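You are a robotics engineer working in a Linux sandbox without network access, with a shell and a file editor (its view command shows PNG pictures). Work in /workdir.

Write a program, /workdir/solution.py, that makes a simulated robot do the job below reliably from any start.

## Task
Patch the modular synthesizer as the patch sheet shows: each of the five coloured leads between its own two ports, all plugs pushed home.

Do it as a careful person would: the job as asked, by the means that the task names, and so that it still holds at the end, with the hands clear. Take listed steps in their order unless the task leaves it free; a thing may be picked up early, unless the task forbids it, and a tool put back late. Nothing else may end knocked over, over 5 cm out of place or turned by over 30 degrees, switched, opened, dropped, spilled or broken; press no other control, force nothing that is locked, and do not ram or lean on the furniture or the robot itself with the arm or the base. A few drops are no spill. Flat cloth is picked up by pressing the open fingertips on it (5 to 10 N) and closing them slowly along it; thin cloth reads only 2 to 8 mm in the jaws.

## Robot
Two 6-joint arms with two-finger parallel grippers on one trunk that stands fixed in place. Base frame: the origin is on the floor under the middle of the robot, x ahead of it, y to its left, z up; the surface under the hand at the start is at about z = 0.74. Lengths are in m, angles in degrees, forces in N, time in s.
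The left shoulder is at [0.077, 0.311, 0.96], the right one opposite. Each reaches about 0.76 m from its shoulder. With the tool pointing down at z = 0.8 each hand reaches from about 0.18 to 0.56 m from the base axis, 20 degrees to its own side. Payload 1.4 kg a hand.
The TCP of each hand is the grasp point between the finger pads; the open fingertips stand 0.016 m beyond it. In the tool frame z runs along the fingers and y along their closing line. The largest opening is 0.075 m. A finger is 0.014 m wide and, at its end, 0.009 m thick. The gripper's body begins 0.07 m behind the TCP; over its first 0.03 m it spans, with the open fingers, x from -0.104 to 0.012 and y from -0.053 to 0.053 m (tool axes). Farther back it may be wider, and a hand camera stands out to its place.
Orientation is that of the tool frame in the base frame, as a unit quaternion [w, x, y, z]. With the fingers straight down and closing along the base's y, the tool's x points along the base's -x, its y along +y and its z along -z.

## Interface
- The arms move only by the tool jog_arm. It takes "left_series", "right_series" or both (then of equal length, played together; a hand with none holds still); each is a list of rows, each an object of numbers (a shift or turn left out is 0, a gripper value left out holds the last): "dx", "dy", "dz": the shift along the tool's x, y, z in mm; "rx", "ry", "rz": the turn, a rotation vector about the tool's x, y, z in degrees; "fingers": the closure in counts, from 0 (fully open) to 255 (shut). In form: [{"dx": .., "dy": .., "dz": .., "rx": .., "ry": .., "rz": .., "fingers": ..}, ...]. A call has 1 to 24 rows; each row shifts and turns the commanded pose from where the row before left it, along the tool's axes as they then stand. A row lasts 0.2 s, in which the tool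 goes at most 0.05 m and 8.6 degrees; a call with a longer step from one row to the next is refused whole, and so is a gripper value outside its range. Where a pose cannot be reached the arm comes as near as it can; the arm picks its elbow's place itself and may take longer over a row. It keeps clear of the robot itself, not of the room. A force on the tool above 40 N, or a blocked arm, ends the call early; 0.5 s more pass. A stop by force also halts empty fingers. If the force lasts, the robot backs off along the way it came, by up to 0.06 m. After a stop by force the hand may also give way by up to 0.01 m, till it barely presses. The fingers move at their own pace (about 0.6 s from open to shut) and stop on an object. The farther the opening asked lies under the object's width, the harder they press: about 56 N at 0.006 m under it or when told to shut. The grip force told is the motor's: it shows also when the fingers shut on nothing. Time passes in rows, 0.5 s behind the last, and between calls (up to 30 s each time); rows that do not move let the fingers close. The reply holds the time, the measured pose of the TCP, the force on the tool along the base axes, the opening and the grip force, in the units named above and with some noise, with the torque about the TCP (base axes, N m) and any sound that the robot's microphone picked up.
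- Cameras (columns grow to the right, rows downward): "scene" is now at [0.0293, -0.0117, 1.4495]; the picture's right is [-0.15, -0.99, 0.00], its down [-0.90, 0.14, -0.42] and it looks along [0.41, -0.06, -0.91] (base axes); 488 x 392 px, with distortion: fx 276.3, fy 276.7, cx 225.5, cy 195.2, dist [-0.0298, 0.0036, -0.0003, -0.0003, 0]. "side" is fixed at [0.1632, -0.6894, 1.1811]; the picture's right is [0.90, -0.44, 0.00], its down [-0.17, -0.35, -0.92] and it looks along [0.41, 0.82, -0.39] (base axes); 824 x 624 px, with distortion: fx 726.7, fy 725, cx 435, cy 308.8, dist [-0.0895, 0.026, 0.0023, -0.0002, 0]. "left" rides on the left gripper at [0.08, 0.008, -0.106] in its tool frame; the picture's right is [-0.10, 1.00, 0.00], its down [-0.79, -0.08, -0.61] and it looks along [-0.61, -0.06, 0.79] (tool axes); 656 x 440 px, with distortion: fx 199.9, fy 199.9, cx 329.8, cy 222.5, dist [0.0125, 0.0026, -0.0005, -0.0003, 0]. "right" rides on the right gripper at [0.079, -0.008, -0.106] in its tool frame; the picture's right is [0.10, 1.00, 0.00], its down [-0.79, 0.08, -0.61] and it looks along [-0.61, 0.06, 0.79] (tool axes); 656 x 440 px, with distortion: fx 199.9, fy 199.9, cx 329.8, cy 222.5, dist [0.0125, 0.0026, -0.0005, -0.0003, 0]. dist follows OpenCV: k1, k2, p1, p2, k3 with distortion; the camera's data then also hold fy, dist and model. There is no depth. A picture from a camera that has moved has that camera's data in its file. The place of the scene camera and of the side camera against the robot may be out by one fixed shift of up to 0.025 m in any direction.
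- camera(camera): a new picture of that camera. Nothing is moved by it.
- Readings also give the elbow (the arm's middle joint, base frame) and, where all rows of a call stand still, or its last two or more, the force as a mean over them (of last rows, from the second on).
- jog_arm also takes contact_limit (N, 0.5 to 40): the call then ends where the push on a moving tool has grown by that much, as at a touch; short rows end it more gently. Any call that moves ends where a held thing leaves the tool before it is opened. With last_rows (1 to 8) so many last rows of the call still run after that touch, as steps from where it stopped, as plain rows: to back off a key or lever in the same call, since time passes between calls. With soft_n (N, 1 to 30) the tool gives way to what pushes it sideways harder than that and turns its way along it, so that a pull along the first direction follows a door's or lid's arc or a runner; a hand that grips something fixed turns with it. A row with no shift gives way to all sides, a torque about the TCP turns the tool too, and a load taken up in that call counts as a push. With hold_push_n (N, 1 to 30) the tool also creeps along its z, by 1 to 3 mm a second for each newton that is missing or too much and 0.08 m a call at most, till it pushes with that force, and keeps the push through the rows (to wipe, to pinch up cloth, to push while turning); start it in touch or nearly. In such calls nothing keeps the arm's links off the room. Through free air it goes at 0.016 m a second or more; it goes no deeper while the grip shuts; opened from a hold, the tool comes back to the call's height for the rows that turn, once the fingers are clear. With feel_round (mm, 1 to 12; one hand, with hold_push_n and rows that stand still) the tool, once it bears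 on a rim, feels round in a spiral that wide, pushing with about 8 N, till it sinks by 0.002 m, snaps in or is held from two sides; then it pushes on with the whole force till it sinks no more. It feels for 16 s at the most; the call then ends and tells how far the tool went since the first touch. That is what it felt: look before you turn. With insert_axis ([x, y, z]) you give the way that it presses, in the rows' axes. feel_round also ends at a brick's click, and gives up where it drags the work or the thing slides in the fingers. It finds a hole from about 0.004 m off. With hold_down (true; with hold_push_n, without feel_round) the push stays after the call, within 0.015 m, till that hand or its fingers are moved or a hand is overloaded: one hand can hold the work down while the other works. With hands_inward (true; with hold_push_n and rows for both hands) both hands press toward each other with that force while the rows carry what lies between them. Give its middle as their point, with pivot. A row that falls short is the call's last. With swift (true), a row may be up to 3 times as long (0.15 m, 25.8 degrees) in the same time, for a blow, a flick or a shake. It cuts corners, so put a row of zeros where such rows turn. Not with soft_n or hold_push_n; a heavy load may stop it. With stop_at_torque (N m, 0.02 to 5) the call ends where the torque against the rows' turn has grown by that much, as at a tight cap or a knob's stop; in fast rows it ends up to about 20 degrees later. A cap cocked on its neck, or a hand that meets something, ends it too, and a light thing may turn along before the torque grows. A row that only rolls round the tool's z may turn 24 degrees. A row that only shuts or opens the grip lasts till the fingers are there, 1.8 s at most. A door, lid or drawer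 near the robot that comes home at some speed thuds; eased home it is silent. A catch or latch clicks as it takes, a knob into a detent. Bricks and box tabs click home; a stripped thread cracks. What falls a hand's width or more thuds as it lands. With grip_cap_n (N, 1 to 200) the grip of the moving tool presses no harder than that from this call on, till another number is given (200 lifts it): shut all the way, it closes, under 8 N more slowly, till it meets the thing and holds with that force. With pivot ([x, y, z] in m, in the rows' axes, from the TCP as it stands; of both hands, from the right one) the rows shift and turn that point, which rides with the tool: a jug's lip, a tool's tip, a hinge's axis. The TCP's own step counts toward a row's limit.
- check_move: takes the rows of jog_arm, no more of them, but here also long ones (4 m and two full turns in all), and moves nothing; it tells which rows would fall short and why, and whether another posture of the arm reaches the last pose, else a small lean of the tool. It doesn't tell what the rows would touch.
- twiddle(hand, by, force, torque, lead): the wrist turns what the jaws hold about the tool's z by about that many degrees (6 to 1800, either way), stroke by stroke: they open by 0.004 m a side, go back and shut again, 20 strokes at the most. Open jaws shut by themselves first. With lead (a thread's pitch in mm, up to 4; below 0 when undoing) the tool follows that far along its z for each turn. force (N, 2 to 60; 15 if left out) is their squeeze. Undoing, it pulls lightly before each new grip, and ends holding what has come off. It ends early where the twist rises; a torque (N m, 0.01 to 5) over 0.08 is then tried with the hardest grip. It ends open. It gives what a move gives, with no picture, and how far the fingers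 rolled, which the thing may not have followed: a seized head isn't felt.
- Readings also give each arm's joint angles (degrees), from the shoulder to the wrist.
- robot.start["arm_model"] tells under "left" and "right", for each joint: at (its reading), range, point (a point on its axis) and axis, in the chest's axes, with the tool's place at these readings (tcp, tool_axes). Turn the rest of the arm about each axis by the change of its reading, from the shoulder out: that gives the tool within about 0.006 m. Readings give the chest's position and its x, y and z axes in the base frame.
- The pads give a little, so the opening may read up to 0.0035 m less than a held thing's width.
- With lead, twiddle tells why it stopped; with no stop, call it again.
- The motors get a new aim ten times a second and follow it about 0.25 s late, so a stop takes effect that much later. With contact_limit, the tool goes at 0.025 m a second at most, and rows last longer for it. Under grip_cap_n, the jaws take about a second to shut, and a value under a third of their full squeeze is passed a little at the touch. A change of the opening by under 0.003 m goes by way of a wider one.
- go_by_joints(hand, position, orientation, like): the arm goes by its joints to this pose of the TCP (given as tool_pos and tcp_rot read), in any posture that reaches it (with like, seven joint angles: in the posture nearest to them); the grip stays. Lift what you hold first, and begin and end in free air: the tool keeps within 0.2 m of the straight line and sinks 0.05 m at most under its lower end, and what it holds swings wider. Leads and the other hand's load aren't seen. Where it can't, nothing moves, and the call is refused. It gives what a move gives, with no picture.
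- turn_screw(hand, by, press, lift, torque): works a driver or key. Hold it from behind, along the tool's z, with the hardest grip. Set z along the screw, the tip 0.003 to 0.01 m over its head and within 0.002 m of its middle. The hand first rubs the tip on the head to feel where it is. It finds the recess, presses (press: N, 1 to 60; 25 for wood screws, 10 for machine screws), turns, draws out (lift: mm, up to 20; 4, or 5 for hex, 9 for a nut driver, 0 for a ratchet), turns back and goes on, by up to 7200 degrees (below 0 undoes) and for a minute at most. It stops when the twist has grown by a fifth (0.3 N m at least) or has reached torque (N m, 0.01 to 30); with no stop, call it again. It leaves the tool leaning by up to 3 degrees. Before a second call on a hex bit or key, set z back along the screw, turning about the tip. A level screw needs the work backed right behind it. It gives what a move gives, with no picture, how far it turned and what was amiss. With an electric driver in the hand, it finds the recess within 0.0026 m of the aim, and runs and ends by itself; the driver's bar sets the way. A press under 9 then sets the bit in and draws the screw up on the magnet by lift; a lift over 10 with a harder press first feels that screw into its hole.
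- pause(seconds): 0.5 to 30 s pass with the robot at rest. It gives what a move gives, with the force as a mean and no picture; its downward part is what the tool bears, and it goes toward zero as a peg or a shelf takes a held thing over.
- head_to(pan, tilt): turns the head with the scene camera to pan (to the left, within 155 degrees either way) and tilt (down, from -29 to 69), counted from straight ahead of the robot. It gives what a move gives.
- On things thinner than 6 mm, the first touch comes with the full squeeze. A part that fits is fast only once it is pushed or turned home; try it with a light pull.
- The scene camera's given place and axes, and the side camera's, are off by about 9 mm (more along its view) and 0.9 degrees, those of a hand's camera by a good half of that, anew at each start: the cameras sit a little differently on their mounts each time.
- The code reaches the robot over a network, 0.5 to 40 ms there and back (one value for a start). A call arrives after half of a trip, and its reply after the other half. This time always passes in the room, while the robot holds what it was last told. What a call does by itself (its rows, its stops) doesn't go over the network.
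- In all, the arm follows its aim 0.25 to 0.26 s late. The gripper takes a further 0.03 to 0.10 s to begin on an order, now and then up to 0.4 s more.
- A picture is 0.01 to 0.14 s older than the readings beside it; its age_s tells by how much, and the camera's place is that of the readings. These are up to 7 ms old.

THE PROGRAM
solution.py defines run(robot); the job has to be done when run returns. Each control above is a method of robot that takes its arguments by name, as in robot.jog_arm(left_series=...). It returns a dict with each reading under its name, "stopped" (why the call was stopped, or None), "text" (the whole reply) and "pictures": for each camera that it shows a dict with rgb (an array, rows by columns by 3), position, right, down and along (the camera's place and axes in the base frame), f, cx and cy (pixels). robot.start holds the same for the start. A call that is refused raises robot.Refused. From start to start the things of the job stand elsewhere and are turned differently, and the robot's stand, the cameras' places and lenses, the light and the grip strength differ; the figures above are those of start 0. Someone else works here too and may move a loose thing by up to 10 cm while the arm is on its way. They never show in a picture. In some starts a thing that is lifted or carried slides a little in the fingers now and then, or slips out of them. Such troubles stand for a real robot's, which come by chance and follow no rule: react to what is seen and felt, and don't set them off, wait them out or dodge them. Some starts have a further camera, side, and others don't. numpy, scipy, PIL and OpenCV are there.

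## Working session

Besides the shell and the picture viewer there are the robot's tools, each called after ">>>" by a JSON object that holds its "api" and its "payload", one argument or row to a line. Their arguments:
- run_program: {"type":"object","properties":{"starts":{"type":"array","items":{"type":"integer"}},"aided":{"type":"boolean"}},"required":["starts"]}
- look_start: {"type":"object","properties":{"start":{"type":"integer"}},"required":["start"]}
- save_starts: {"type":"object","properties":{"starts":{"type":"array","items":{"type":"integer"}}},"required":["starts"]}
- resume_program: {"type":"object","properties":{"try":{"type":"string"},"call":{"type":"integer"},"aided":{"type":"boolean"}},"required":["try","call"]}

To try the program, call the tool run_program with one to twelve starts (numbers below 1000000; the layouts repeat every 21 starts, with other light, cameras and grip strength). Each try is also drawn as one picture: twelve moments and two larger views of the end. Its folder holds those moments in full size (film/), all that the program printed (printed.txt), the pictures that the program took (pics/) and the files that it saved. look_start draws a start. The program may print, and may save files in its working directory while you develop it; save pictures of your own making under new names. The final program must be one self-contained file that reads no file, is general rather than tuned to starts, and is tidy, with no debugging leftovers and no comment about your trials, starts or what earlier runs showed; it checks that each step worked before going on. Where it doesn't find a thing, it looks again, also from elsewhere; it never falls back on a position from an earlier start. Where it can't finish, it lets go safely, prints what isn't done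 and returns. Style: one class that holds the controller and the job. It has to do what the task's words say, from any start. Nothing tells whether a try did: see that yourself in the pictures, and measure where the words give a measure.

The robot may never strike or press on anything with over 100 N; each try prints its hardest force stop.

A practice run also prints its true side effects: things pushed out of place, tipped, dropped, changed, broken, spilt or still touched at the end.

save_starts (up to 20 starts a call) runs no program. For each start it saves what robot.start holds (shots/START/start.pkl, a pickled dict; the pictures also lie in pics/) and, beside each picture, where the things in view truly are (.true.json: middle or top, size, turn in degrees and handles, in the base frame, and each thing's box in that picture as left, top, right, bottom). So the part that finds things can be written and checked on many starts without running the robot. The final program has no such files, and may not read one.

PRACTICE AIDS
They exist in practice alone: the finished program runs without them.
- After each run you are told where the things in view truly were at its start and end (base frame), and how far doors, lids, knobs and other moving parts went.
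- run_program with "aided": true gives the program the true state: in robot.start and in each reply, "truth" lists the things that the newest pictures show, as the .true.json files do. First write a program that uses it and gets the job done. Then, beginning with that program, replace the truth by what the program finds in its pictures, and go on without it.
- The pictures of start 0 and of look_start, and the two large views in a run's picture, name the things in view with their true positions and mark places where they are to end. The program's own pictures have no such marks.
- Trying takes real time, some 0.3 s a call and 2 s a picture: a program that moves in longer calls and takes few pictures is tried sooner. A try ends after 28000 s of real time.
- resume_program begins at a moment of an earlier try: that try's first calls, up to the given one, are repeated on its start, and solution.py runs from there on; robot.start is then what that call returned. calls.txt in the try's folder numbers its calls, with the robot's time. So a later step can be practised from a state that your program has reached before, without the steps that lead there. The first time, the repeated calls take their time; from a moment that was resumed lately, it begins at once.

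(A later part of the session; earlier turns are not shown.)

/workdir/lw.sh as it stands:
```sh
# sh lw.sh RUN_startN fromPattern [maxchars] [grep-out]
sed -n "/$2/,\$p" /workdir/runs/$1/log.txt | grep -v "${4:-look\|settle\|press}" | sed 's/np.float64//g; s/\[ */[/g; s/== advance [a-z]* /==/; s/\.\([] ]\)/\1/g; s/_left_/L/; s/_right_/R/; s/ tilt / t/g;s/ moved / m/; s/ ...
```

>>> {"api": "run_program", "payload": {
  "starts": [85,86,88,90,92,93,97,99,101,102,103,104],
  "aided": true
}}

```text
start 85: the program ran to its end; ended at 826 s after 589 calls; force stops 1, the hardest at 40 N; side effects: none; picture: runs/037_start85/film.png
truly, at the start (base frame, m): red synth lead middle [0.304, -0.059, 0.743]; red plug middle [0.4, -0.043, 0.746], turned -93.0 degrees; red plug middle [0.398, -0.085, 0.746], turned -93.0 degrees; yellow synth lead middle [0.39, 0.304, 0.743]; yellow plug middle [0.488, 0.304, 0.746], turned -103.0 degrees; yellow plug middle [0.479, 0.263, 0.746], turned -103.0 degrees; green synth lead middle [0.453, -0.21, 0.743]; green plug middle [0.551, -0.203, 0.746], turned -98.0 degrees; green plug middle [0.545, -0.245, 0.746], turned -98.0 degrees; blue synth lead middle [0.302, 0.119, 0.743]; blue plug middle [0.395, 0.149, 0.746], turned -84.0 degrees; blue plug middle [0.399, 0.108, 0.746], turned -84.0 degrees; white synth lead middle [0.279, 0.039, 0.743]; white plug middle [0.371, 0.073, 0.746], turned -82.0 degrees; white plug middle [0.377, 0.031, 0.746], turned -82.0 degrees; brown mailer left front ear middle [0.304, -0.418, 0.741], turned to -0.0 degrees (shut 90.0, open 0.0)
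truly, at the end (base frame, m): red synth lead middle [0.486, 0.19, 0.883]; red plug middle [0.457, 0.156, 0.802], turned 109.0 degrees; red plug middle [0.442, 0.202, 0.802], turned 163.0 degrees; yellow synth lead middle [0.397, 0.134, 0.818]; yellow plug middle [0.443, 0.052, 0.802], turned -53.0 degrees; yellow plug middle [0.415, 0.143, 0.802], turned 161.0 degrees; green synth lead middle [0.521, 0.101, 0.876]; green plug middle [0.485, 0.064, 0.802], turned 135.0 degrees; green plug middle [0.471, 0.11, 0.802], turned 164.0 degrees; blue synth lead middle [0.519, -0.034, 0.856]; blue plug middle [0.486, -0.086, 0.802], turned -147.0 degrees; blue plug middle [0.457, 0.005, 0.802], turned 16.0 degrees; white synth lead middle [0.53, -0.013, 0.852]; white plug middle [0.472, -0.04, 0.802], turned -27.0 degrees; white plug middle [0.528, -0.073, 0.802], turned 126.0 degrees; short block middle [0.385, 0.368, 0.767], turned -86.0 degrees
truly, parts that move: brown mailer left front ear turns from 90 (shut) to 0 (open) degrees: -0 at the start, -0 to -0 on the way, -0 at the end; brown mailer left inner wall turns from 90 (shut) to 0 (open) degrees: -0 at the start, -0 to -0 on the way, -0 at the end
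Setback: an arm was stopped on its way.
Setback: the yellow plug or the panel has shifted.
Setback: the left hand lost its plug.
All five leads are patched.
10 826.2

start 86: the program ran to its end; ended at 723 s after 458 calls; force stops 0; side effects: none; picture: runs/037_start86/film.png
truly, at the start (base frame, m): red synth lead middle [0.302, -0.151, 0.743]; red plug middle [0.373, -0.084, 0.746], turned -59.0 degrees; red plug middle [0.394, -0.12, 0.746], turned -60.0 degrees; yellow synth lead middle [0.276, 0.211, 0.743]; yellow plug middle [0.372, 0.197, 0.746], turned -110.0 degrees; yellow plug middle [0.357, 0.158, 0.746], turned -110.0 degrees; green synth lead middle [0.297, -0.218, 0.744]; green plug middle [0.394, -0.208, 0.746], turned -95.0 degrees; green plug middle [0.391, -0.245, 0.746], turned -96.0 degrees; blue synth lead middle [0.284, 0.065, 0.743]; blue plug middle [0.38, 0.083, 0.746], turned -91.0 degrees; blue plug middle [0.379, 0.041, 0.746], turned -91.0 degrees; white synth lead middle [0.306, -0.021, 0.743]; white plug middle [0.401, 0.003, 0.746], turned -88.0 degrees; white plug middle [0.402, -0.039, 0.746], turned -88.0 degrees; short block middle [0.385, 0.318, 0.767], turned -86.0 degrees
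truly, at the end (base frame, m): red synth lead middle [0.575, 0.069, 0.823]; red plug middle [0.537, 0.094, 0.802], turned 145.0 degrees; red plug middle [0.54, 0.047, 0.802], turned 119.0 degrees; yellow synth lead middle [0.524, 0.002, 0.889]; yellow plug middle [0.502, -0.052, 0.802], turned 30.0 degrees; yellow plug middle [0.496, 0.044, 0.802], turned 78.0 degrees; green synth lead middle [0.585, -0.029, 0.823]; green plug middle [0.543, -0.001, 0.802], turned 148.0 degrees; green plug middle [0.546, -0.049, 0.802], turned 101.0 degrees; blue synth lead middle [0.522, -0.165, 0.832]; blue plug middle [0.505, -0.1, 0.802], turned 62.0 degrees; blue plug middle [0.512, -0.196, 0.802], turned 32.0 degrees; white synth lead middle [0.563, -0.178, 0.825]; white plug middle [0.508, -0.148, 0.802], turned 146.0 degrees; white plug middle [0.555, -0.193, 0.802], turned 121.0 degrees; short block middle [0.385, 0.318, 0.767], turned -86.0 degrees
truly, parts that move: brown mailer left inner wall turns from 90 (shut) to 0 (open) degrees: -0 at the start, -0 to -0 on the way, -0 at the end
All five leads are patched.
10 723.0

start 88: the program ran to its end; ended at 679 s after 423 calls; force stops 0; side effects: none; picture: runs/037_start88/film.png
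truly, at the start (base frame, m): red synth lead middle [0.288, -0.089, 0.743]; red plug middle [0.383, -0.069, 0.746], turned -91.0 degrees; red plug middle [0.383, -0.111, 0.746], turned -91.0 degrees; yellow synth lead middle [0.443, 0.225, 0.743]; yellow plug middle [0.541, 0.229, 0.746], turned -100.0 degrees; yellow plug middle [0.534, 0.188, 0.746], turned -100.0 degrees; green synth lead middle [0.291, -0.232, 0.743]; green plug middle [0.365, -0.167, 0.746], turned -61.0 degrees; green plug middle [0.385, -0.204, 0.746], turned -61.0 degrees; blue synth lead middle [0.288, 0.075, 0.743]; blue plug middle [0.375, 0.119, 0.746], turned -75.0 degrees; blue plug middle [0.386, 0.079, 0.746], turned -75.0 degrees; white synth lead middle [0.316, -0.009, 0.743]; white plug middle [0.409, 0.024, 0.746], turned -83.0 degrees; white plug middle [0.414, -0.018, 0.746], turned -83.0 degrees; short block middle [0.385, 0.318, 0.767], turned -86.0 degrees
truly, at the end (base frame, m): red synth lead middle [0.576, 0.07, 0.823]; red plug middle [0.536, 0.097, 0.802], turned 149.0 degrees; red plug middle [0.538, 0.049, 0.802], turned 96.0 degrees; yellow synth lead middle [0.531, 0.002, 0.883]; yellow plug middle [0.498, -0.048, 0.802], turned 29.0 degrees; yellow plug middle [0.494, 0.048, 0.802], turned 57.0 degrees; green synth lead middle [0.58, -0.027, 0.822]; green plug middle [0.54, 0.002, 0.802], turned 145.0 degrees; green plug middle [0.542, -0.046, 0.802], turned 100.0 degrees; blue synth lead middle [0.522, -0.168, 0.833]; blue plug middle [0.499, -0.096, 0.802], turned 79.0 degrees; blue plug middle [0.503, -0.192, 0.802], turned 30.0 degrees; white synth lead middle [0.517, -0.184, 0.816]; white plug middle [0.501, -0.144, 0.802], turned 59.0 degrees; white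 plug middle [0.547, -0.19, 0.802], turned 33.0 degrees; short block middle [0.385, 0.318, 0.767], turned -86.0 degrees
truly, parts that move: brown mailer left inner wall turns from 90 (shut) to 0 (open) degrees: -0 at the start, -0 to -0 on the way, -0 at the end
All five leads are patched.
10 679.0

start 90: the program ran to its end; ended at 725 s after 485 calls; force stops 0; side effects: none; picture: runs/037_start90/film.png
truly, at the start (base frame, m): red synth lead middle [0.28, -0.151, 0.743]; red plug middle [0.375, -0.129, 0.746], turned -90.0 degrees; red plug middle [0.375, -0.171, 0.746], turned -90.0 degrees; yellow synth lead middle [0.277, 0.139, 0.743]; yellow plug middle [0.377, 0.163, 0.746], turned -83.0 degrees; yellow plug middle [0.368, 0.115, 0.746], turned -90.0 degrees; green synth lead middle [0.3, -0.234, 0.743]; green plug middle [0.397, -0.224, 0.746], turned -97.0 degrees; green plug middle [0.392, -0.266, 0.746], turned -97.0 degrees; blue synth lead middle [0.32, 0.053, 0.743]; blue plug middle [0.417, 0.048, 0.746], turned -103.0 degrees; blue plug middle [0.41, 0.013, 0.746], turned -103.0 degrees; white synth lead middle [0.323, -0.033, 0.743]; white plug middle [0.421, -0.042, 0.746], turned -108.0 degrees; white plug middle [0.408, -0.082, 0.746], turned -108.0 degrees; short block middle [0.385, 0.268, 0.767], turned -86.0 degrees
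truly, at the end (base frame, m): red synth lead middle [0.577, 0.072, 0.883]; red plug middle [0.539, 0.047, 0.802], turned 101.0 degrees; red plug middle [0.54, 0.096, 0.802], turned 146.0 degrees; yellow synth lead middle [0.514, -0.021, 0.828]; yellow plug middle [0.495, 0.048, 0.802], turned 64.0 degrees; yellow plug middle [0.493, -0.048, 0.802], turned 32.0 degrees; green synth lead middle [0.572, -0.034, 0.824]; green plug middle [0.538, 0.0, 0.802], turned 148.0 degrees; green plug middle [0.537, -0.048, 0.802], turned 119.0 degrees; blue synth lead middle [0.524, -0.142, 0.885]; blue plug middle [0.491, -0.192, 0.802], turned 29.0 degrees; blue plug middle [0.493, -0.096, 0.802], turned 58.0 degrees; white synth lead middle [0.549, -0.166, 0.823]; white plug middle [0.492, -0.144, 0.802], turned 146.0 degrees; white plug middle [0.535, -0.193, 0.802], turned 116.0 degrees; short block middle [0.385, 0.268, 0.767], turned -86.0 degrees
truly, parts that move: brown mailer left inner wall turns from 90 (shut) to 0 (open) degrees: -0 at the start, -0 to -0 on the way, -0 at the end; brown mailer left wall top turns from 90 (shut) to 0 (open) degrees: -0 at the start, -0 to -0 on the way, -0 at the end
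Setback: the right hand missed the plug.
All five leads are patched.
10 725.4

start 92: the program ran to its end; ended at 542 s after 364 calls; force stops 0; side effects: ms green lead a is still touched; ms green lead b is still touched; ms green lead is still touched; picture: runs/037_start92/film.png
truly, at the start (base frame, m): red synth lead middle [0.318, -0.165, 0.744]; red plug middle [0.408, -0.123, 0.746], turned -76.0 degrees; red plug middle [0.412, -0.158, 0.746], turned -72.0 degrees; yellow synth lead middle [0.303, 0.088, 0.744]; yellow plug middle [0.386, 0.127, 0.746], turned -77.0 degrees; yellow plug middle [0.398, 0.113, 0.746], turned -67.0 degrees; green synth lead middle [0.325, -0.211, 0.744]; green plug middle [0.423, -0.219, 0.746], turned -104.0 degrees; green plug middle [0.409, -0.258, 0.746], turned -108.0 degrees; blue synth lead middle [0.315, 0.036, 0.744]; blue plug middle [0.406, 0.034, 0.746], turned -105.0 degrees; blue plug middle [0.413, 0.009, 0.746], turned -97.0 degrees; white synth lead middle [0.295, -0.064, 0.743]; white plug middle [0.391, -0.047, 0.746], turned -92.0 degrees; white plug middle [0.389, -0.089, 0.746], turned -92.0 degrees; low block middle [0.305, 0.345, 0.755], turned -86.0 degrees
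truly, at the end (base frame, m): red synth lead middle [0.579, 0.048, 0.822]; red plug middle [0.54, 0.077, 0.802], turned 148.0 degrees; red plug middle [0.542, 0.029, 0.802], turned 108.0 degrees; yellow synth lead middle [0.303, 0.088, 0.744]; yellow plug middle [0.386, 0.127, 0.746], turned -77.0 degrees; yellow plug middle [0.398, 0.113, 0.746], turned -67.0 degrees; green synth lead middle [0.366, -0.034, 0.996]; green plug middle [0.374, -0.035, 0.865], turned -120.0 degrees; green plug middle [0.341, -0.074, 1.06], turned -37.0 degrees; blue synth lead middle [0.315, 0.036, 0.744]; blue plug middle [0.405, 0.03, 0.746], turned -109.0 degrees; blue plug middle [0.413, 0.009, 0.746], turned -97.0 degrees; white synth lead middle [0.295, -0.064, 0.743]; white plug middle [0.391, -0.047, 0.746], turned -92.0 degrees; white plug middle [0.389, -0.089, 0.746], turned -92.0 degrees; modular synthesizer middle [0.555, -0.067, 0.766], turned -87.0 degrees
truly, parts that move: brown mailer left inner wall turns from 90 (shut) to 0 (open) degrees: -0 at the start, -0 to -0 on the way, -0 at the end
Setback: the left hand missed the plug.
Setback: the left hand missed the plug.
Setback: the left hand missed the plug.
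Setback: the left hand missed the plug.
Setback: the left hand missed the plug.
Setback: the left hand missed the plug.
Setback: the left hand missed the plug.
Setback: the left hand missed the plug.
Setback: the left hand missed the plug.
2 541.3

start 93: the program ran to its end; ended at 637 s after 404 calls; force stops 0; side effects: none; picture: runs/037_start93/film.png
truly, at the start (base frame, m): red synth lead middle [0.279, -0.087, 0.743]; red plug middle [0.374, -0.065, 0.746], turned -89.0 degrees; red plug middle [0.375, -0.107, 0.746], turned -89.0 degrees; yellow synth lead middle [0.424, 0.25, 0.743]; yellow plug middle [0.521, 0.245, 0.746], turned -105.0 degrees; yellow plug middle [0.51, 0.204, 0.746], turned -105.0 degrees; green synth lead middle [0.35, -0.226, 0.743]; green plug middle [0.448, -0.226, 0.746], turned -102.0 degrees; green plug middle [0.439, -0.267, 0.746], turned -102.0 degrees; blue synth lead middle [0.271, 0.039, 0.743]; blue plug middle [0.357, 0.086, 0.746], turned -74.0 degrees; blue plug middle [0.369, 0.045, 0.746], turned -74.0 degrees; white synth lead middle [0.35, 0.009, 0.743]; white plug middle [0.447, 0.035, 0.746], turned -97.0 degrees; white plug middle [0.442, -0.007, 0.746], turned -97.0 degrees; low block middle [0.305, 0.318, 0.755], turned -94.0 degrees
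truly, at the end (base frame, m): red synth lead middle [0.599, 0.075, 0.822]; red plug middle [0.56, 0.104, 0.801], turned 149.0 degrees; red plug middle [0.56, 0.056, 0.802], turned 99.0 degrees; yellow synth lead middle [0.548, 0.009, 0.886]; yellow plug middle [0.516, -0.04, 0.802], turned 31.0 degrees; yellow plug middle [0.516, 0.056, 0.802], turned 61.0 degrees; green synth lead middle [0.599, -0.022, 0.823]; green plug middle [0.56, 0.008, 0.802], turned 146.0 degrees; green plug middle [0.561, -0.04, 0.802], turned 103.0 degrees; blue synth lead middle [0.527, -0.156, 0.829]; blue plug middle [0.517, -0.088, 0.802], turned 63.0 degrees; blue plug middle [0.517, -0.185, 0.802], turned 33.0 degrees; white synth lead middle [0.57, -0.171, 0.829]; white plug middle [0.517, -0.136, 0.802], turned 73.0 degrees; white plug middle [0.561, -0.184, 0.802], turned 46.0 degrees; short block middle [0.385, 0.318, 0.767], turned -86.0 degrees
truly, parts that move: brown mailer left inner wall turns from 90 (shut) to 0 (open) degrees: -0 at the start, -0 to -0 on the way, -0 at the end
All five leads are patched.
10 637.3

start 97: the program ran to its end; ended at 741 s after 511 calls; force stops 0; side effects: none; picture: runs/037_start97/film.png
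truly, at the start (base frame, m): red synth lead middle [0.334, -0.188, 0.743]; red plug middle [0.428, -0.163, 0.746], turned -88.0 degrees; red plug middle [0.43, -0.205, 0.746], turned -88.0 degrees; yellow synth lead middle [0.438, 0.114, 0.743]; yellow plug middle [0.532, 0.139, 0.746], turned -88.0 degrees; yellow plug middle [0.534, 0.097, 0.746], turned -88.0 degrees; green synth lead middle [0.314, -0.285, 0.743]; green plug middle [0.411, -0.27, 0.746], turned -94.0 degrees; green plug middle [0.409, -0.312, 0.746], turned -94.0 degrees; blue synth lead middle [0.3, -0.046, 0.743]; blue plug middle [0.392, -0.012, 0.746], turned -82.0 degrees; blue plug middle [0.398, -0.053, 0.746], turned -82.0 degrees; white synth lead middle [0.323, -0.112, 0.743]; white plug middle [0.418, -0.086, 0.746], turned -87.0 degrees; white plug middle [0.42, -0.128, 0.746], turned -87.0 degrees; low block middle [0.305, 0.218, 0.755], turned -94.0 degrees
truly, at the end (base frame, m): red synth lead middle [0.585, -0.005, 0.821]; red plug middle [0.544, 0.022, 0.802], turned 149.0 degrees; red plug middle [0.547, -0.026, 0.802], turned 107.0 degrees; yellow synth lead middle [0.526, -0.098, 0.828]; yellow plug middle [0.503, -0.029, 0.802], turned 59.0 degrees; yellow plug middle [0.507, -0.125, 0.802], turned 31.0 degrees; green synth lead middle [0.59, -0.102, 0.822]; green plug middle [0.549, -0.074, 0.802], turned 147.0 degrees; green plug middle [0.551, -0.122, 0.802], turned 103.0 degrees; blue synth lead middle [0.555, -0.217, 0.873]; blue plug middle [0.514, -0.268, 0.802], turned 120.0 degrees; blue plug middle [0.51, -0.172, 0.802], turned 146.0 degrees; white synth lead middle [0.572, -0.241, 0.823]; white plug middle [0.512, -0.22, 0.802], turned 146.0 degrees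; white plug middle [0.558, -0.266, 0.802], turned 100.0 degrees; short block middle [0.385, 0.295, 0.767], turned -97.0 degrees
truly, parts that move: brown mailer left inner wall turns from 90 (shut) to 0 (open) degrees: -0 at the start, -0 to -0 on the way, -0 at the end
Setback: the right hand missed the plug.
All five leads are patched.
10 741.2

start 99: the program ran to its end; ended at 686 s after 443 calls; force stops 0; side effects: none; picture: runs/037_start99/film.png
truly, at the start (base frame, m): red synth lead middle [0.304, -0.126, 0.76]; red plug middle [0.387, -0.083, 0.748], turned -153.0 degrees; red plug middle [0.399, -0.122, 0.746], turned -87.0 degrees; yellow synth lead middle [0.287, 0.127, 0.743]; yellow plug middle [0.368, 0.181, 0.746], turned -69.0 degrees; yellow plug middle [0.383, 0.142, 0.746], turned -69.0 degrees; green synth lead middle [0.234, -0.13, 0.742]; green plug middle [0.33, -0.107, 0.746], turned -88.0 degrees; green plug middle [0.33, -0.149, 0.746], turned -90.0 degrees; blue synth lead middle [0.285, 0.038, 0.743]; blue plug middle [0.369, 0.088, 0.746], turned -71.0 degrees; blue plug middle [0.383, 0.049, 0.746], turned -71.0 degrees; white synth lead middle [0.33, -0.031, 0.743]; white plug middle [0.421, 0.003, 0.746], turned -81.0 degrees; white plug middle [0.428, -0.037, 0.746], turned -81.0 degrees; short block middle [0.385, 0.318, 0.767], turned -86.0 degrees
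truly, at the end (base frame, m): red synth lead middle [0.59, 0.133, 0.851]; red plug middle [0.54, 0.149, 0.802], turned -123.0 degrees; red plug middle [0.54, 0.101, 0.802], turned 17.0 degrees; yellow synth lead middle [0.524, 0.027, 0.841]; yellow plug middle [0.496, 0.1, 0.802], turned 80.0 degrees; yellow plug middle [0.497, 0.005, 0.802], turned 30.0 degrees; green synth lead middle [0.588, 0.033, 0.872]; green plug middle [0.541, 0.005, 0.802], turned 119.0 degrees; green plug middle [0.54, 0.053, 0.802], turned 150.0 degrees; blue synth lead middle [0.507, -0.11, 0.829]; blue plug middle [0.497, -0.044, 0.802], turned 75.0 degrees; blue plug middle [0.497, -0.139, 0.802], turned 34.0 degrees; white synth lead middle [0.554, -0.125, 0.83]; white plug middle [0.497, -0.091, 0.802], turned 79.0 degrees; white plug middle [0.541, -0.139, 0.802], turned 33.0 degrees; short block middle [0.385, 0.318, 0.767], turned -86.0 degrees
truly, parts that move: brown mailer left inner wall turns from 90 (shut) to 0 (open) degrees: -0 at the start, -0 to -0 on the way, -0 at the end
All five leads are patched.
10 686.0

start 101: the program ran to its end; ended at 747 s after 491 calls; force stops 0; side effects: none; picture: runs/037_start101/film.png
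truly, at the start (base frame, m): red synth lead middle [0.304, -0.127, 0.743]; red plug middle [0.384, -0.071, 0.746], turned -68.0 degrees; red plug middle [0.4, -0.11, 0.746], turned -68.0 degrees; yellow synth lead middle [0.447, 0.268, 0.743]; yellow plug middle [0.545, 0.247, 0.746], turned -126.0 degrees; yellow plug middle [0.521, 0.213, 0.746], turned -126.0 degrees; green synth lead middle [0.388, -0.223, 0.743]; green plug middle [0.483, -0.247, 0.746], turned -117.0 degrees; green plug middle [0.464, -0.284, 0.746], turned -117.0 degrees; blue synth lead middle [0.296, 0.074, 0.744]; blue plug middle [0.396, 0.093, 0.746], turned -89.0 degrees; blue plug middle [0.387, 0.043, 0.746], turned -96.0 degrees; white synth lead middle [0.278, 0.041, 0.743]; white plug middle [0.363, 0.017, 0.746], turned -124.0 degrees; white plug middle [0.366, -0.013, 0.746], turned -112.0 degrees; brown mailer left front ear middle [0.304, -0.468, 0.741], turned to -0.0 degrees (shut 90.0, open 0.0)
truly, at the end (base frame, m): red synth lead middle [0.579, 0.108, 0.822]; red plug middle [0.541, 0.138, 0.802], turned 146.0 degrees; red plug middle [0.541, 0.09, 0.802], turned 102.0 degrees; yellow synth lead middle [0.545, 0.047, 0.861]; yellow plug middle [0.498, -0.007, 0.802], turned 146.0 degrees; yellow plug middle [0.497, 0.089, 0.802], turned -8.0 degrees; green synth lead middle [0.581, 0.013, 0.822]; green plug middle [0.542, 0.042, 0.801], turned 146.0 degrees; green plug middle [0.542, -0.006, 0.802], turned 102.0 degrees; blue synth lead middle [0.527, -0.127, 0.847]; blue plug middle [0.499, -0.151, 0.802], turned 164.0 degrees; blue plug middle [0.499, -0.055, 0.802], turned -108.0 degrees; white synth lead middle [0.558, -0.123, 0.824]; white plug middle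 [0.499, -0.103, 0.802], turned 146.0 degrees; white plug middle [0.543, -0.151, 0.802], turned 99.0 degrees; short block middle [0.385, 0.318, 0.767], turned -86.0 degrees
truly, parts that move: brown mailer left front ear turns from 90 (shut) to 0 (open) degrees: -0 at the start, -0 to -0 on the way, -0 at the end; brown mailer left inner wall turns from 90 (shut) to 0 (open) degrees: -0 at the start, -0 to -0 on the way, -0 at the end
All five leads are patched.
10 747.3

start 102: the program ran to its end; ended at 736 s after 479 calls; force stops 0; side effects: none; picture: runs/037_start102/film.png
truly, at the start (base frame, m): red synth lead middle [0.319, -0.106, 0.744]; red plug middle [0.41, -0.072, 0.746], turned -81.0 degrees; red plug middle [0.416, -0.113, 0.746], turned -84.0 degrees; yellow synth lead middle [0.32, 0.139, 0.743]; yellow plug middle [0.408, 0.181, 0.746], turned -77.0 degrees; yellow plug middle [0.417, 0.14, 0.746], turned -77.0 degrees; green synth lead middle [0.306, -0.158, 0.744]; green plug middle [0.403, -0.166, 0.746], turned -108.0 degrees; green plug middle [0.393, -0.205, 0.746], turned -107.0 degrees; blue synth lead middle [0.314, 0.03, 0.744]; blue plug middle [0.399, 0.087, 0.746], turned -66.0 degrees; blue plug middle [0.403, 0.052, 0.746], turned -60.0 degrees; white synth lead middle [0.295, -0.027, 0.744]; white plug middle [0.386, -0.005, 0.746], turned -91.0 degrees; white plug middle [0.395, -0.038, 0.746], turned -86.0 degrees; low block middle [0.305, 0.395, 0.755], turned -86.0 degrees
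truly, at the end (base frame, m): red synth lead middle [0.576, 0.092, 0.822]; red plug middle [0.537, 0.121, 0.802], turned 150.0 degrees; red plug middle [0.537, 0.073, 0.801], turned 101.0 degrees; yellow synth lead middle [0.517, 0.003, 0.842]; yellow plug middle [0.493, 0.073, 0.802], turned 73.0 degrees; yellow plug middle [0.494, -0.023, 0.802], turned 33.0 degrees; green synth lead middle [0.589, 0.012, 0.846]; green plug middle [0.538, 0.026, 0.802], turned -121.0 degrees; green plug middle [0.538, -0.023, 0.802], turned 28.0 degrees; blue synth lead middle [0.508, -0.133, 0.834]; blue plug middle [0.494, -0.071, 0.802], turned 73.0 degrees; blue plug middle [0.495, -0.167, 0.802], turned 34.0 degrees; white synth lead middle [0.543, -0.156, 0.824]; white plug middle [0.495, -0.119, 0.802], turned 145.0 degrees; white plug middle [0.539, -0.167, 0.802], turned 125.0 degrees; short block middle [0.385, 0.318, 0.767], turned -86.0 degrees
truly, parts that move: brown mailer left inner wall turns from 90 (shut) to 0 (open) degrees: -0 at the start, -0 to -0 on the way, -0 at the end
All five leads are patched.
10 736.4

start 103: the program ran to its end; ended at 730 s after 470 calls; force stops 0; side effects: none; picture: runs/037_start103/film.png
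truly, at the start (base frame, m): red synth lead middle [0.306, -0.167, 0.744]; red plug middle [0.396, -0.17, 0.746], turned -107.0 degrees; red plug middle [0.4, -0.208, 0.746], turned -104.0 degrees; yellow synth lead middle [0.333, 0.054, 0.743]; yellow plug middle [0.427, 0.078, 0.746], turned -88.0 degrees; yellow plug middle [0.429, 0.036, 0.746], turned -88.0 degrees; green synth lead middle [0.432, -0.356, 0.743]; green plug middle [0.524, -0.322, 0.746], turned -82.0 degrees; green plug middle [0.53, -0.364, 0.746], turned -82.0 degrees; blue synth lead middle [0.345, -0.05, 0.743]; blue plug middle [0.434, -0.011, 0.746], turned -78.0 degrees; blue plug middle [0.443, -0.052, 0.746], turned -79.0 degrees; white synth lead middle [0.323, -0.115, 0.744]; white plug middle [0.425, -0.092, 0.746], turned -87.0 degrees; white plug middle [0.412, -0.133, 0.746], turned -86.0 degrees; low block middle [0.305, 0.295, 0.755], turned -86.0 degrees
truly, at the end (base frame, m): red synth lead middle [0.599, 0.022, 0.879]; red plug middle [0.559, -0.005, 0.802], turned 121.0 degrees; red plug middle [0.558, 0.044, 0.802], turned 150.0 degrees; yellow synth lead middle [0.533, -0.073, 0.829]; yellow plug middle [0.515, -0.005, 0.802], turned 59.0 degrees; yellow plug middle [0.514, -0.101, 0.802], turned 34.0 degrees; green synth lead middle [0.598, -0.081, 0.823]; green plug middle [0.559, -0.052, 0.802], turned 149.0 degrees; green plug middle [0.559, -0.1, 0.802], turned 103.0 degrees; blue synth lead middle [0.555, -0.195, 0.878]; blue plug middle [0.515, -0.245, 0.802], turned 122.0 degrees; blue plug middle [0.515, -0.149, 0.802], turned 149.0 degrees; white synth lead middle [0.581, -0.196, 0.86]; white plug middle [0.559, -0.244, 0.802], turned -162.0 degrees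; white plug middle [0.515, -0.196, 0.802], turned 61.0 degrees; short block middle [0.385, 0.295, 0.767], turned -97.0 degrees
truly, parts that move: brown mailer left inner wall turns from 90 (shut) to 0 (open) degrees: -0 at the start, -0 to -0 on the way, -0 at the end
All five leads are patched.
10 730.0

start 104: the program ran to its end; ended at 697 s after 456 calls; force stops 0; side effects: none; picture: runs/037_start104/film.png
truly, at the start (base frame, m): red synth lead middle [0.304, 0.029, 0.743]; red plug middle [0.397, 0.034, 0.746], turned -100.0 degrees; red plug middle [0.398, -0.004, 0.746], turned -101.0 degrees; yellow synth lead middle [0.341, 0.252, 0.743]; yellow plug middle [0.429, 0.294, 0.746], turned -77.0 degrees; yellow plug middle [0.438, 0.253, 0.746], turned -77.0 degrees; green synth lead middle [0.445, -0.129, 0.743]; green plug middle [0.542, -0.141, 0.746], turned -109.0 degrees; green plug middle [0.528, -0.18, 0.746], turned -109.0 degrees; blue synth lead middle [0.293, 0.191, 0.743]; blue plug middle [0.387, 0.217, 0.746], turned -87.0 degrees; blue plug middle [0.39, 0.175, 0.746], turned -87.0 degrees; white synth lead middle [0.29, 0.094, 0.743]; white plug middle [0.387, 0.116, 0.746], turned -87.0 degrees; white plug middle [0.384, 0.088, 0.746], turned -81.0 degrees; low block middle [0.305, 0.418, 0.755], turned -94.0 degrees
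truly, at the end (base frame, m): red synth lead middle [0.596, 0.236, 0.823]; red plug middle [0.557, 0.269, 0.802], turned 77.0 degrees; red plug middle [0.557, 0.221, 0.802], turned 30.0 degrees; yellow synth lead middle [0.547, 0.175, 0.884]; yellow plug middle [0.512, 0.126, 0.803], turned 28.0 degrees; yellow plug middle [0.513, 0.222, 0.802], turned 56.0 degrees; green synth lead middle [0.596, 0.145, 0.822]; green plug middle [0.556, 0.173, 0.802], turned 149.0 degrees; green plug middle [0.556, 0.125, 0.802], turned 105.0 degrees; blue synth lead middle [0.527, 0.012, 0.833]; blue plug middle [0.511, 0.078, 0.802], turned 74.0 degrees; blue plug middle [0.51, -0.019, 0.802], turned 32.0 degrees; white synth lead middle [0.578, 0.028, 0.863]; white plug middle [0.554, -0.019, 0.802], turned 30.0 degrees; white plug middle [0.511, 0.03, 0.802], turned 58.0 degrees; brown mailer left front ear middle [0.304, -0.368, 0.741], turned to -0.0 degrees (shut 90.0, open 0.0)
truly, parts that move: brown mailer left inner wall turns from 90 (shut) to 0 (open) degrees: -0 at the start, -0 to -0 on the way, -0 at the end; brown mailer left front ear turns from 90 (shut) to 0 (open) degrees: -0 at the start, -0 to -0 on the way, -0 at the end; brown mailer left wall top turns from 90 (shut) to 0 (open) degrees: -0 at the start, -0 to -0 on the way, -0 at the end
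Setback: the panel is not where it was.
All five leads are patched.
10 696.9
```

```bash
cd /workdir; cp -r src src_037; sh lw.sh 037_start92 "advance green" 4500; echo; sh lw.sh 037_start85 "advance yellow" 4000
```

```text
==86 138.9|lying 023L88 []|lying 024R89 [('[-0.7 0.2 -1.6] t90/97', 0.72), ('[-0.7 -0.6 -0.5] t90/90', 0.67)]|chosen right 0 0 20 0.06 [407 -251] -86|refind 025R92 [0.71] m1.5 [0 -0.6 -1.4] t90/97|grasp right 0.0097 [2 0 11.4] -69.5|==98 158.6|hanging 027L105 0.21 [1 -4 37] [0.6 -3.2 -12 ] t17/2|hanging 028L107 0.45 [1 -1 50] [0.4 -0.3 1.5] t2/2|refind 029L109 [0.37] m2.0 [-0.9 0 0.4] t2/2|grasp left 0.0095 [-4.5 0 12.1] 58.8|==114 190.1|==118 210.8|hanging 031R124 0.55 [12 -10 31] [-0.2 0.4 0.2] t3/3|refind 032R126 [0.62] m1.7 [-1.3 0.1 0.4] t3/3|grasp right 0.0095 [4.4 -0 12.5] 61.1|==129 227.9|refind 034R133 [0.42 0.42] m3.8 [-0.1 0.1 1.4] t2/2|held left [-7.3 -0.5 14.4] 59.7|refind 034R133 [0.47 0.23] m1.8 [-0.3 0.3 0.8] t5/3|held right [2.9 0.2 12.8] 61.4|==133 232.4|==136 238.7|hanging 036L142 0.2 [-11 6 41] [-4.4 -6.2 -9.3] t39/35|hanging 037L144 0.51 [-4 10 51] [0.5 -0.2 0.8] t35/35|catch [-52 47 -33]|refind 038L146 [0.41] m2.6 [-10.2 0.1 0.9] t32/41|SETBACK 149 the left hand missed the plug|==157 268.0|hanging 042L163 0.53 [-7 7 45] [0.2 -0.7 1.2] t35/35|catch [-52 47 -33]|refind 043L165 [0.39] m6.5 [-11.4 0.9 2.9] t33/40|hanging 044L168 0.53 [-9 9 47] [-2.3 3.8 -0.4] t35/35|catch [-52 48 -33]|refind 045L170 [0.38] m5.8 [-12.8 1.4 2.9] t33/39|hanging 046L173 0.39 [-7 -0 46] [0.9 -3.6 -1.1] t36/35|hanging 047L175 0.3 [-9 0 43] [-1.7 -3.8 -3.6] t36/35|hanging 048L177 0.21 [-11 -0 40] [-3.2 -4.3 -6.8] t36/35|hanging 049L179 0.53 [-6 2 48] [0.6 -1.1 0.6] t35/35|catch [-52 48 -33]|refind 050L181 [0.38] m2.6 [-8.3 0.5 1.5] t32/40|SETBACK 185 the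 left hand missed the plug|==193 318.4|hanging 054L199 0.26 [-14 8 42] [-3.9 3.7 -4.9] t36/36|hanging 055L201 0.55 [-10 2 48] [0.7 -1.1 0.6] t36/36|catch [-52 47 -34]|refind 056L203 [0.36] m3.7 [-10.4 0.8 1.6] t34/40|SETBACK 205 the left hand missed the plug|==213 345.6|hanging 060L219 0.22 [-15 9 42] [-4.4 5.5 -6.1] t34/36|hanging 061L221 0.54 [-10 3 49] [1.1 -0.4 0.8] t36/36|catch [-52 47 -34]|refind 062L223 [0.32] m5.0 [-9.6 1.3 2.4] t33/41|hanging 063L226 0.41 [-11 3 48] [-2.9 0.1 0.7] t36/35|catch [-52 48 -34]|refind 064L228 [0.42] m5.8 [-12.6 1 3.4] t32/40|hanging 065L231 0.28 [-11 -2 42] [-1.9 -4.5 -5 ] t35/35|hanging 066L233 0.0 None -|hanging 067L235 0.51 [-7 1 47] [1 -1.2 0.3] t35/35|catch [-52 47 -33]|refind 068L237 [0.34] m5.0 [-9.4 1.1 2 ] t33/41|SETBACK 240 the left hand missed the plug|==248 393.9|hanging 072L254 0.18 [-50 3 43] [-40.3 1.7 -3.9] t36/36|hanging 073L256 0.49 [-9 1 48] [0.7 -1.1 0.5] t36/36|catch [-52 48 -34]|refind 074L258 [0.33] m4.0 [-9.5 1.4 2.2] t34/40|SETBACK 260 the left hand missed the plug|==268 419.9|hanging 078L274 0.0 None -|hanging 079L276 0.5 [-10 3 48] [1.5 -1.3 0 ] t36/35|catch [-52 47 -34]|refind 080L278 [0.34] m4.2 [-10.2 1.7 1.7] t34/41|SETBACK 280 the left hand missed the plug|==288 445.1|hanging 084L294 0.0 None -|hanging 085L296 0.49 [-10 1 47] [0.5 -1.1 -0.1] t36/36|catch [-52 48 -34]|refind 086L298 [0.39] m4.2 [-9.5 0.3 1.6] t34/41|SETBACK 302 the left hand missed the plug|==310 472.0|hanging 090L316 0.25 [-14 2 41] [-3.2 -2.5 -5.6] t36/36|hanging 091L318 0.52 [-10 2 48] [0.7 -1.1 0.6] t35/36|catch [-52 48 -34]|refind 092L320 [0.33] m3.2 [-10.8 0.8 2.1] t33/40|SETBACK 322 the left hand missed the plug|==330 497.3|hanging 096L336 0.0 None -|hanging 097L338 0.52 [-10 1 47] [0.8 -1 0.6] t35/36|catch [-52 49 -34]|refind 098L340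 [0.31] m4.3 [-9.3 0.7 2.3] t32/40|SETBACK 342 the left hand missed the plug|==350 521.8|hanging 102L356 0.24 [-13 -9 40] [1.3 -11.7 -5.7] t39/36|hanging 103L358 0.45 [-10 1 47] [1.5 -1.4 0.8] t35/36|catch [-52 49 -34]|refind 104L360 [0.37] m3.4 [-9 0.5 0.9] t33/40|SETBACK 362 the left hand missed the plug|ABORT|


==165 263.9|lying 040L167 [('[-2.6 -0.6 -0.6] t90/90', 0.69)]|lying 041R168 []|lying 042L170 [('[-1.9 -0.7 -0.5] t90/90', 0.75), ('[-2.1 -1 -0.5] t90/90', 0.74)]|lying 043R171 []|lying 044L173 [('[-2.6 -0 -0.5] t90/90', 0.67), ('[-4.1 -0.5 -0.5] t90/90', 0.71)]|lying 045R174 []|lying 046L176 [('[-2.8 -0.2 -0.7] t90/90', 0.64), ('[-3 -0.5 -0.6] t90/90', 0.68)]|lying 047R177 []|chosen left 0 0.044 8 0.31 [467 264] -14|refind 048L180 [0.71] m0.8 [-2.3 -0.8 -0.7] t90/90|grasp left 0.0023 [-48.1 0 17.1] -82.7|==187 294.4|hanging 050R194 0.5 [36 -20 1] [-0.1 -1.1 0.4] t4/4|refind 051R196 [0.42] m0.7 [-1.5 -0.7 0.1] t3/4|grasp right 0.01 [2.7 0 12.3] 60.3|==199 318.5|==203 339.1|hanging 053L209 0.56 [15 7 -6] [-0.4 -1.1 1 ] t5/5|refind 054L211 [0.58] m0.8 [-0.1 -0.9 1.3] t5/5|grasp left 0.0099 [4.6 0 13.1] 58.9|==214 355.8|refind 056R218 [0.55 0.39] m2.7 [0.8 -0.5 0.8] t2/6|held left [2.7 -0.1 14.9] 60.1|refind 056R218 [0.53 0.29] m1.2 [-0.1 -0.6 0.8] t2/0|held right [2.2 0.2 12.6] 60.2|refind 057L220 [0.58] m0.1 [-0.2 -1.2 0.9] t2/6|held left [2.7 -0.1 15 ] 60.2|refind 058L222 [0.54] m0.3 [0 -0.9 0.8] t1/5|held left [2.5 0 15.3] 60.2| peck [0 0] [0.6 -6 -0.6]| peck [-1.3 3 ] [0.2 -2.2 -0.8]| peck [-2.4 4.1] [-1.1 -1.5 -0.6]| peck [-3.3 5.4] [-1.9 -0.9 -0.7]| peck [-4.6 6.1] [-3.4 -1 -0.3]| peck [-2.7 7.4] [-0.5 1.7 -1.2]|hole left True 6| > 266 heard: snap| STOP 270 stopped in row 7 (left hand): the force on the tool passed its limit at 40 N (the readings are from|SETBACK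 270 an arm was stopped on its way|==278 420.9|refind 062_scene_281 [0.58] m0.3 [0.2 -0.6 -0.1] t0/1|held right [2.3 0.2 12.8] 60.2|SETBACK 281 the yellow plug or the panel has shifted| > 285 left hand out of reach, approached as far as the arm can: row 4 (row 4: the arm would meet the robot's| > 286 left hand out of reach, approached as far as the arm can: row 1 (row 1: the arm would meet the robot's|==288 429.0|refind 065R290 [0.6] m0.6 [1.2 0.4 0.5] t1/2|held right [1.5 0.3 13.4] 60.2|refind 066R292 [0.57] m0.4 [1.8 0.8 -0.1] t1/1|held right [1.1 0.2 13.9] 60.2| peck [0 0] [0.2 -0.3 0.3]| peck [-1.6 0.2] [-1.5 0.5 1 ]| peck [-3.1 -0.1] [-3.8 0.7 0.8]| peck [-2.5 -1.9] [-3.1 -2.3 1 ]| peck [-4.4 -0.5] [-5.9 -1.8 1 ]| peck [-1 0.1] [-2 0.5 0.7]| peck [2.5 1.1] [1.1 1.4 -0.9]|hole right True 7| block 342 row 5 (right hand):| > 342 heard: snap|plugged yellow right|==347 484.6| > 348 left hand out of reach, approached as far as the arm can: row 1 (row 1: the arm would meet the robot's|lying 068L349 [('[1.9 -0.1 0 ] t90/90', 0.65)]|lying 069R350 []|lying 070L352 []|lying 071R353 []|lying 072L355 [('[-0.6 0.2 -0.4] t90/90', 0.66), ('[-1 0.2 -0.4] t90/90', 0.51)]|lying 073R356 []|chosen left 0 0.044 8 0.38 [362 70] 8|refind 074L359 [0.69] m0.8 [-0.2 0.4 -0.4] t90/90|grasp left 0.002 [-46.6 0 18.7] -81.9|==363 517.4| > 367 right hand out of reach, approached as far as the arm can: row 2 (row 2: joint 4 at its end (1 is at t|hanging 076R371 0.3 [30 -17 2] [1.2 2.3 3.9] t13/4|hanging 077R373 0.45 [29 -18 -0] [0.5 1.5 0.5] t3/4|refind 078R375 [0.47] m1.6 [0 0.8 -0.1] t2/4|grasp right 0.0099 [3.2 0 12.2] 60.6|==377 544.7|==381 564.9|hanging 080L387 0.59 [7 -3 -10] [-0.8 1 1.2] t3/4|refind 081L389 [0.63] m1.6 [-2.8 -0 1 ] t4/4|grasp left 0.0092 [-0.6 0 14.8] 58.0|==394 583.5|refind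 083R398 [0.33 0.18] m2.8 [-1.7 0.9 0.9] t4/3|held left [-3.6 -0.2 16.4] 57.2|refind 083R398 [0.3 0.27] m1.0 [0 1.1 0.4] t4/2|held right [3.9 0.1 12.7] 60.3|refind 084L400 [0.32] m1.1 [0 -1.7 0.5] t4/2|held left [-3.5 -0.1 15.7] 57.2|refind 085L402 [0.34] m1.1 [-0.4 -1.3 0.5] t3/2|held left [-3.3 -0.1 15.3] 57.2| peck [0 0] [-4.2 -1.8 0.8]| peck [1.6 0.9] [-2.8 -1.1 -0.5]| peck [2.8 1.9] [-1.6 -0.9 -1.1]|hole left True 3| block 424 row 5 (left hand): | > 424 heard: snap|plugged white left|==428 620.6|refind 086R430 [0.33] m0.7 [-0.5 1.1 -0.1] t4/3|held right [4.1 0.1 12.4] 60.3|refind 087R432 [0.32] m1.9 [-0.8 0.6 -1.7] t4/3|held right [3.9 0.2 12.4] 60.3| peck [0 0] [-3.1 -0.7 -1.8]|hole right True 
```

View /workdir/runs/037_start92/film.png

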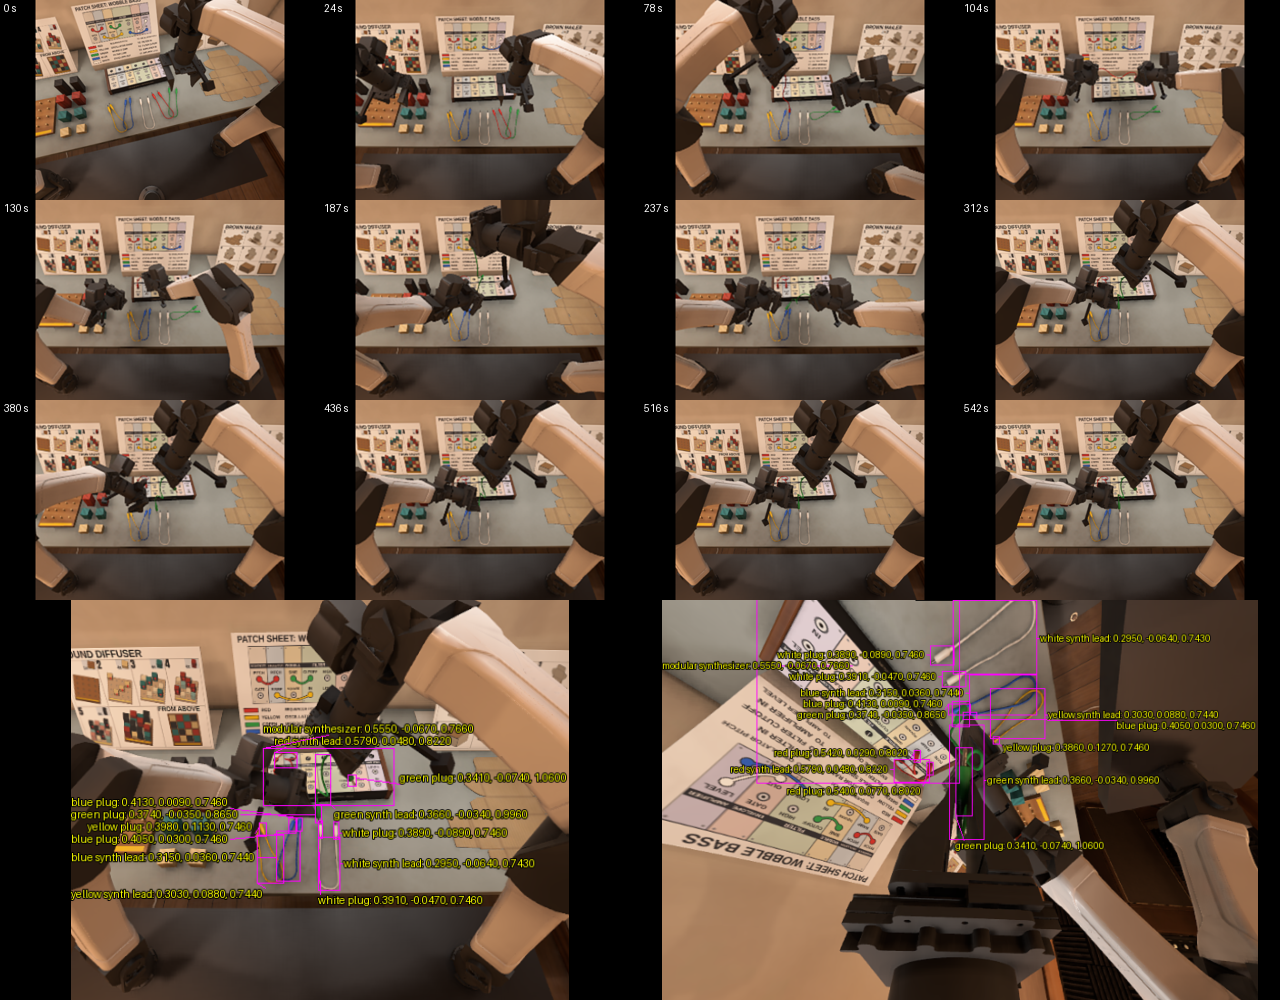

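```bash
cd /workdir; ls runs/037_start92 | sed -n 60,100p | tr '\n' ' '; cat tools/mont.py; python - <<'E'
import cv2,numpy as np,glob
d='/workdir/runs/037_start92/'
fs=sorted(glob.glob(d+'03[6-9]*.png')+glob.glob(d+'04[01]*.png'))
print(fs)
ims=[cv2.resize(cv2.imread(f),(656,440)) for f in fs]
while len(ims)%2: ims.append(np.zeros_like(ims[0]))
im=np.vstack([np.hstack(ims[i:i+2]) for i in range(0,len(ims),2)])
cv2.imwrite('/workdir/v/a.png',(255*(im/255)**0.7).astype(np.uint8))
E
```

```text
029_left_109.png 030_right_122.pkl 030_right_122.png 031_right_124.pkl 031_right_124.png 032_right_126.pkl 032_right_126.png 033_left_132.pkl 033_left_132.png 034_right_133.pkl 034_right_133.png 035_left_140.pkl 035_left_140.png 036_left_142.pkl 036_left_142.png 037_left_144.pkl 037_left_144.png 038_left_146.pkl 038_left_146.png 039_side_setback.pkl 039_side_setback.png 040_scene_setback.pkl 040_scene_setback.png 041_left_161.pkl 041_left_161.png 042_left_163.pkl 042_left_163.png 043_left_165.pkl 043_left_165.png 044_left_168.pkl 044_left_168.png 045_left_170.pkl 045_left_170.png 046_left_173.pkl 046_left_173.png 047_left_175.pkl 047_left_175.png 048_left_177.pkl 048_left_177.png 049_left_179.pkl 049_left_179.png import sys, cv2, numpy as np
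def mont(ims, cols, scale=1.0, labels=None):
    ims=[cv2.resize(i,None,fx=scale,fy=scale,interpolation=cv2.INTER_CUBIC if scale>1 else cv2.INTER_AREA) if scale!=1 else i.copy() for i in ims]
    h=max(i.shape[0] for i in ims); w=max(i.shape[1] for i in ims)
    rows=(len(ims)+cols-1)//cols
    out=np.zeros((rows*h,cols*w,3),np.uint8)
    for k,i in enumerate(ims):
        if labels: cv2.putText(i,str(labels[k]),(5,18),0,0.6,(0,255,255),2)
        out[k//cols*h:k//cols*h+i.shape[0],k%cols*w:k%cols*w+i.shape[1]]=i
    return out
if __name__=='__main__':
    out,cols,scale=sys.argv[1],int(sys.argv[2]),float(sys.argv[3])
    fs=sys.argv[4:]
    cv2.imwrite(out,mont([cv2.imread(f) for f in fs],cols,scale,[f.split('/')[-1][:-4] if 'shots' not in f else f.split('/')[1] for f in fs]))
['/workdir/runs/037_start92/036_left_142.png', '/workdir/runs/037_start92/037_left_144.png', '/workdir/runs/037_start92/038_left_146.png', '/workdir/runs/037_start92/039_side_setback.png', '/workdir/runs/037_start92/040_scene_setback.png', '/workdir/runs/037_start92/041_left_161.png']
```

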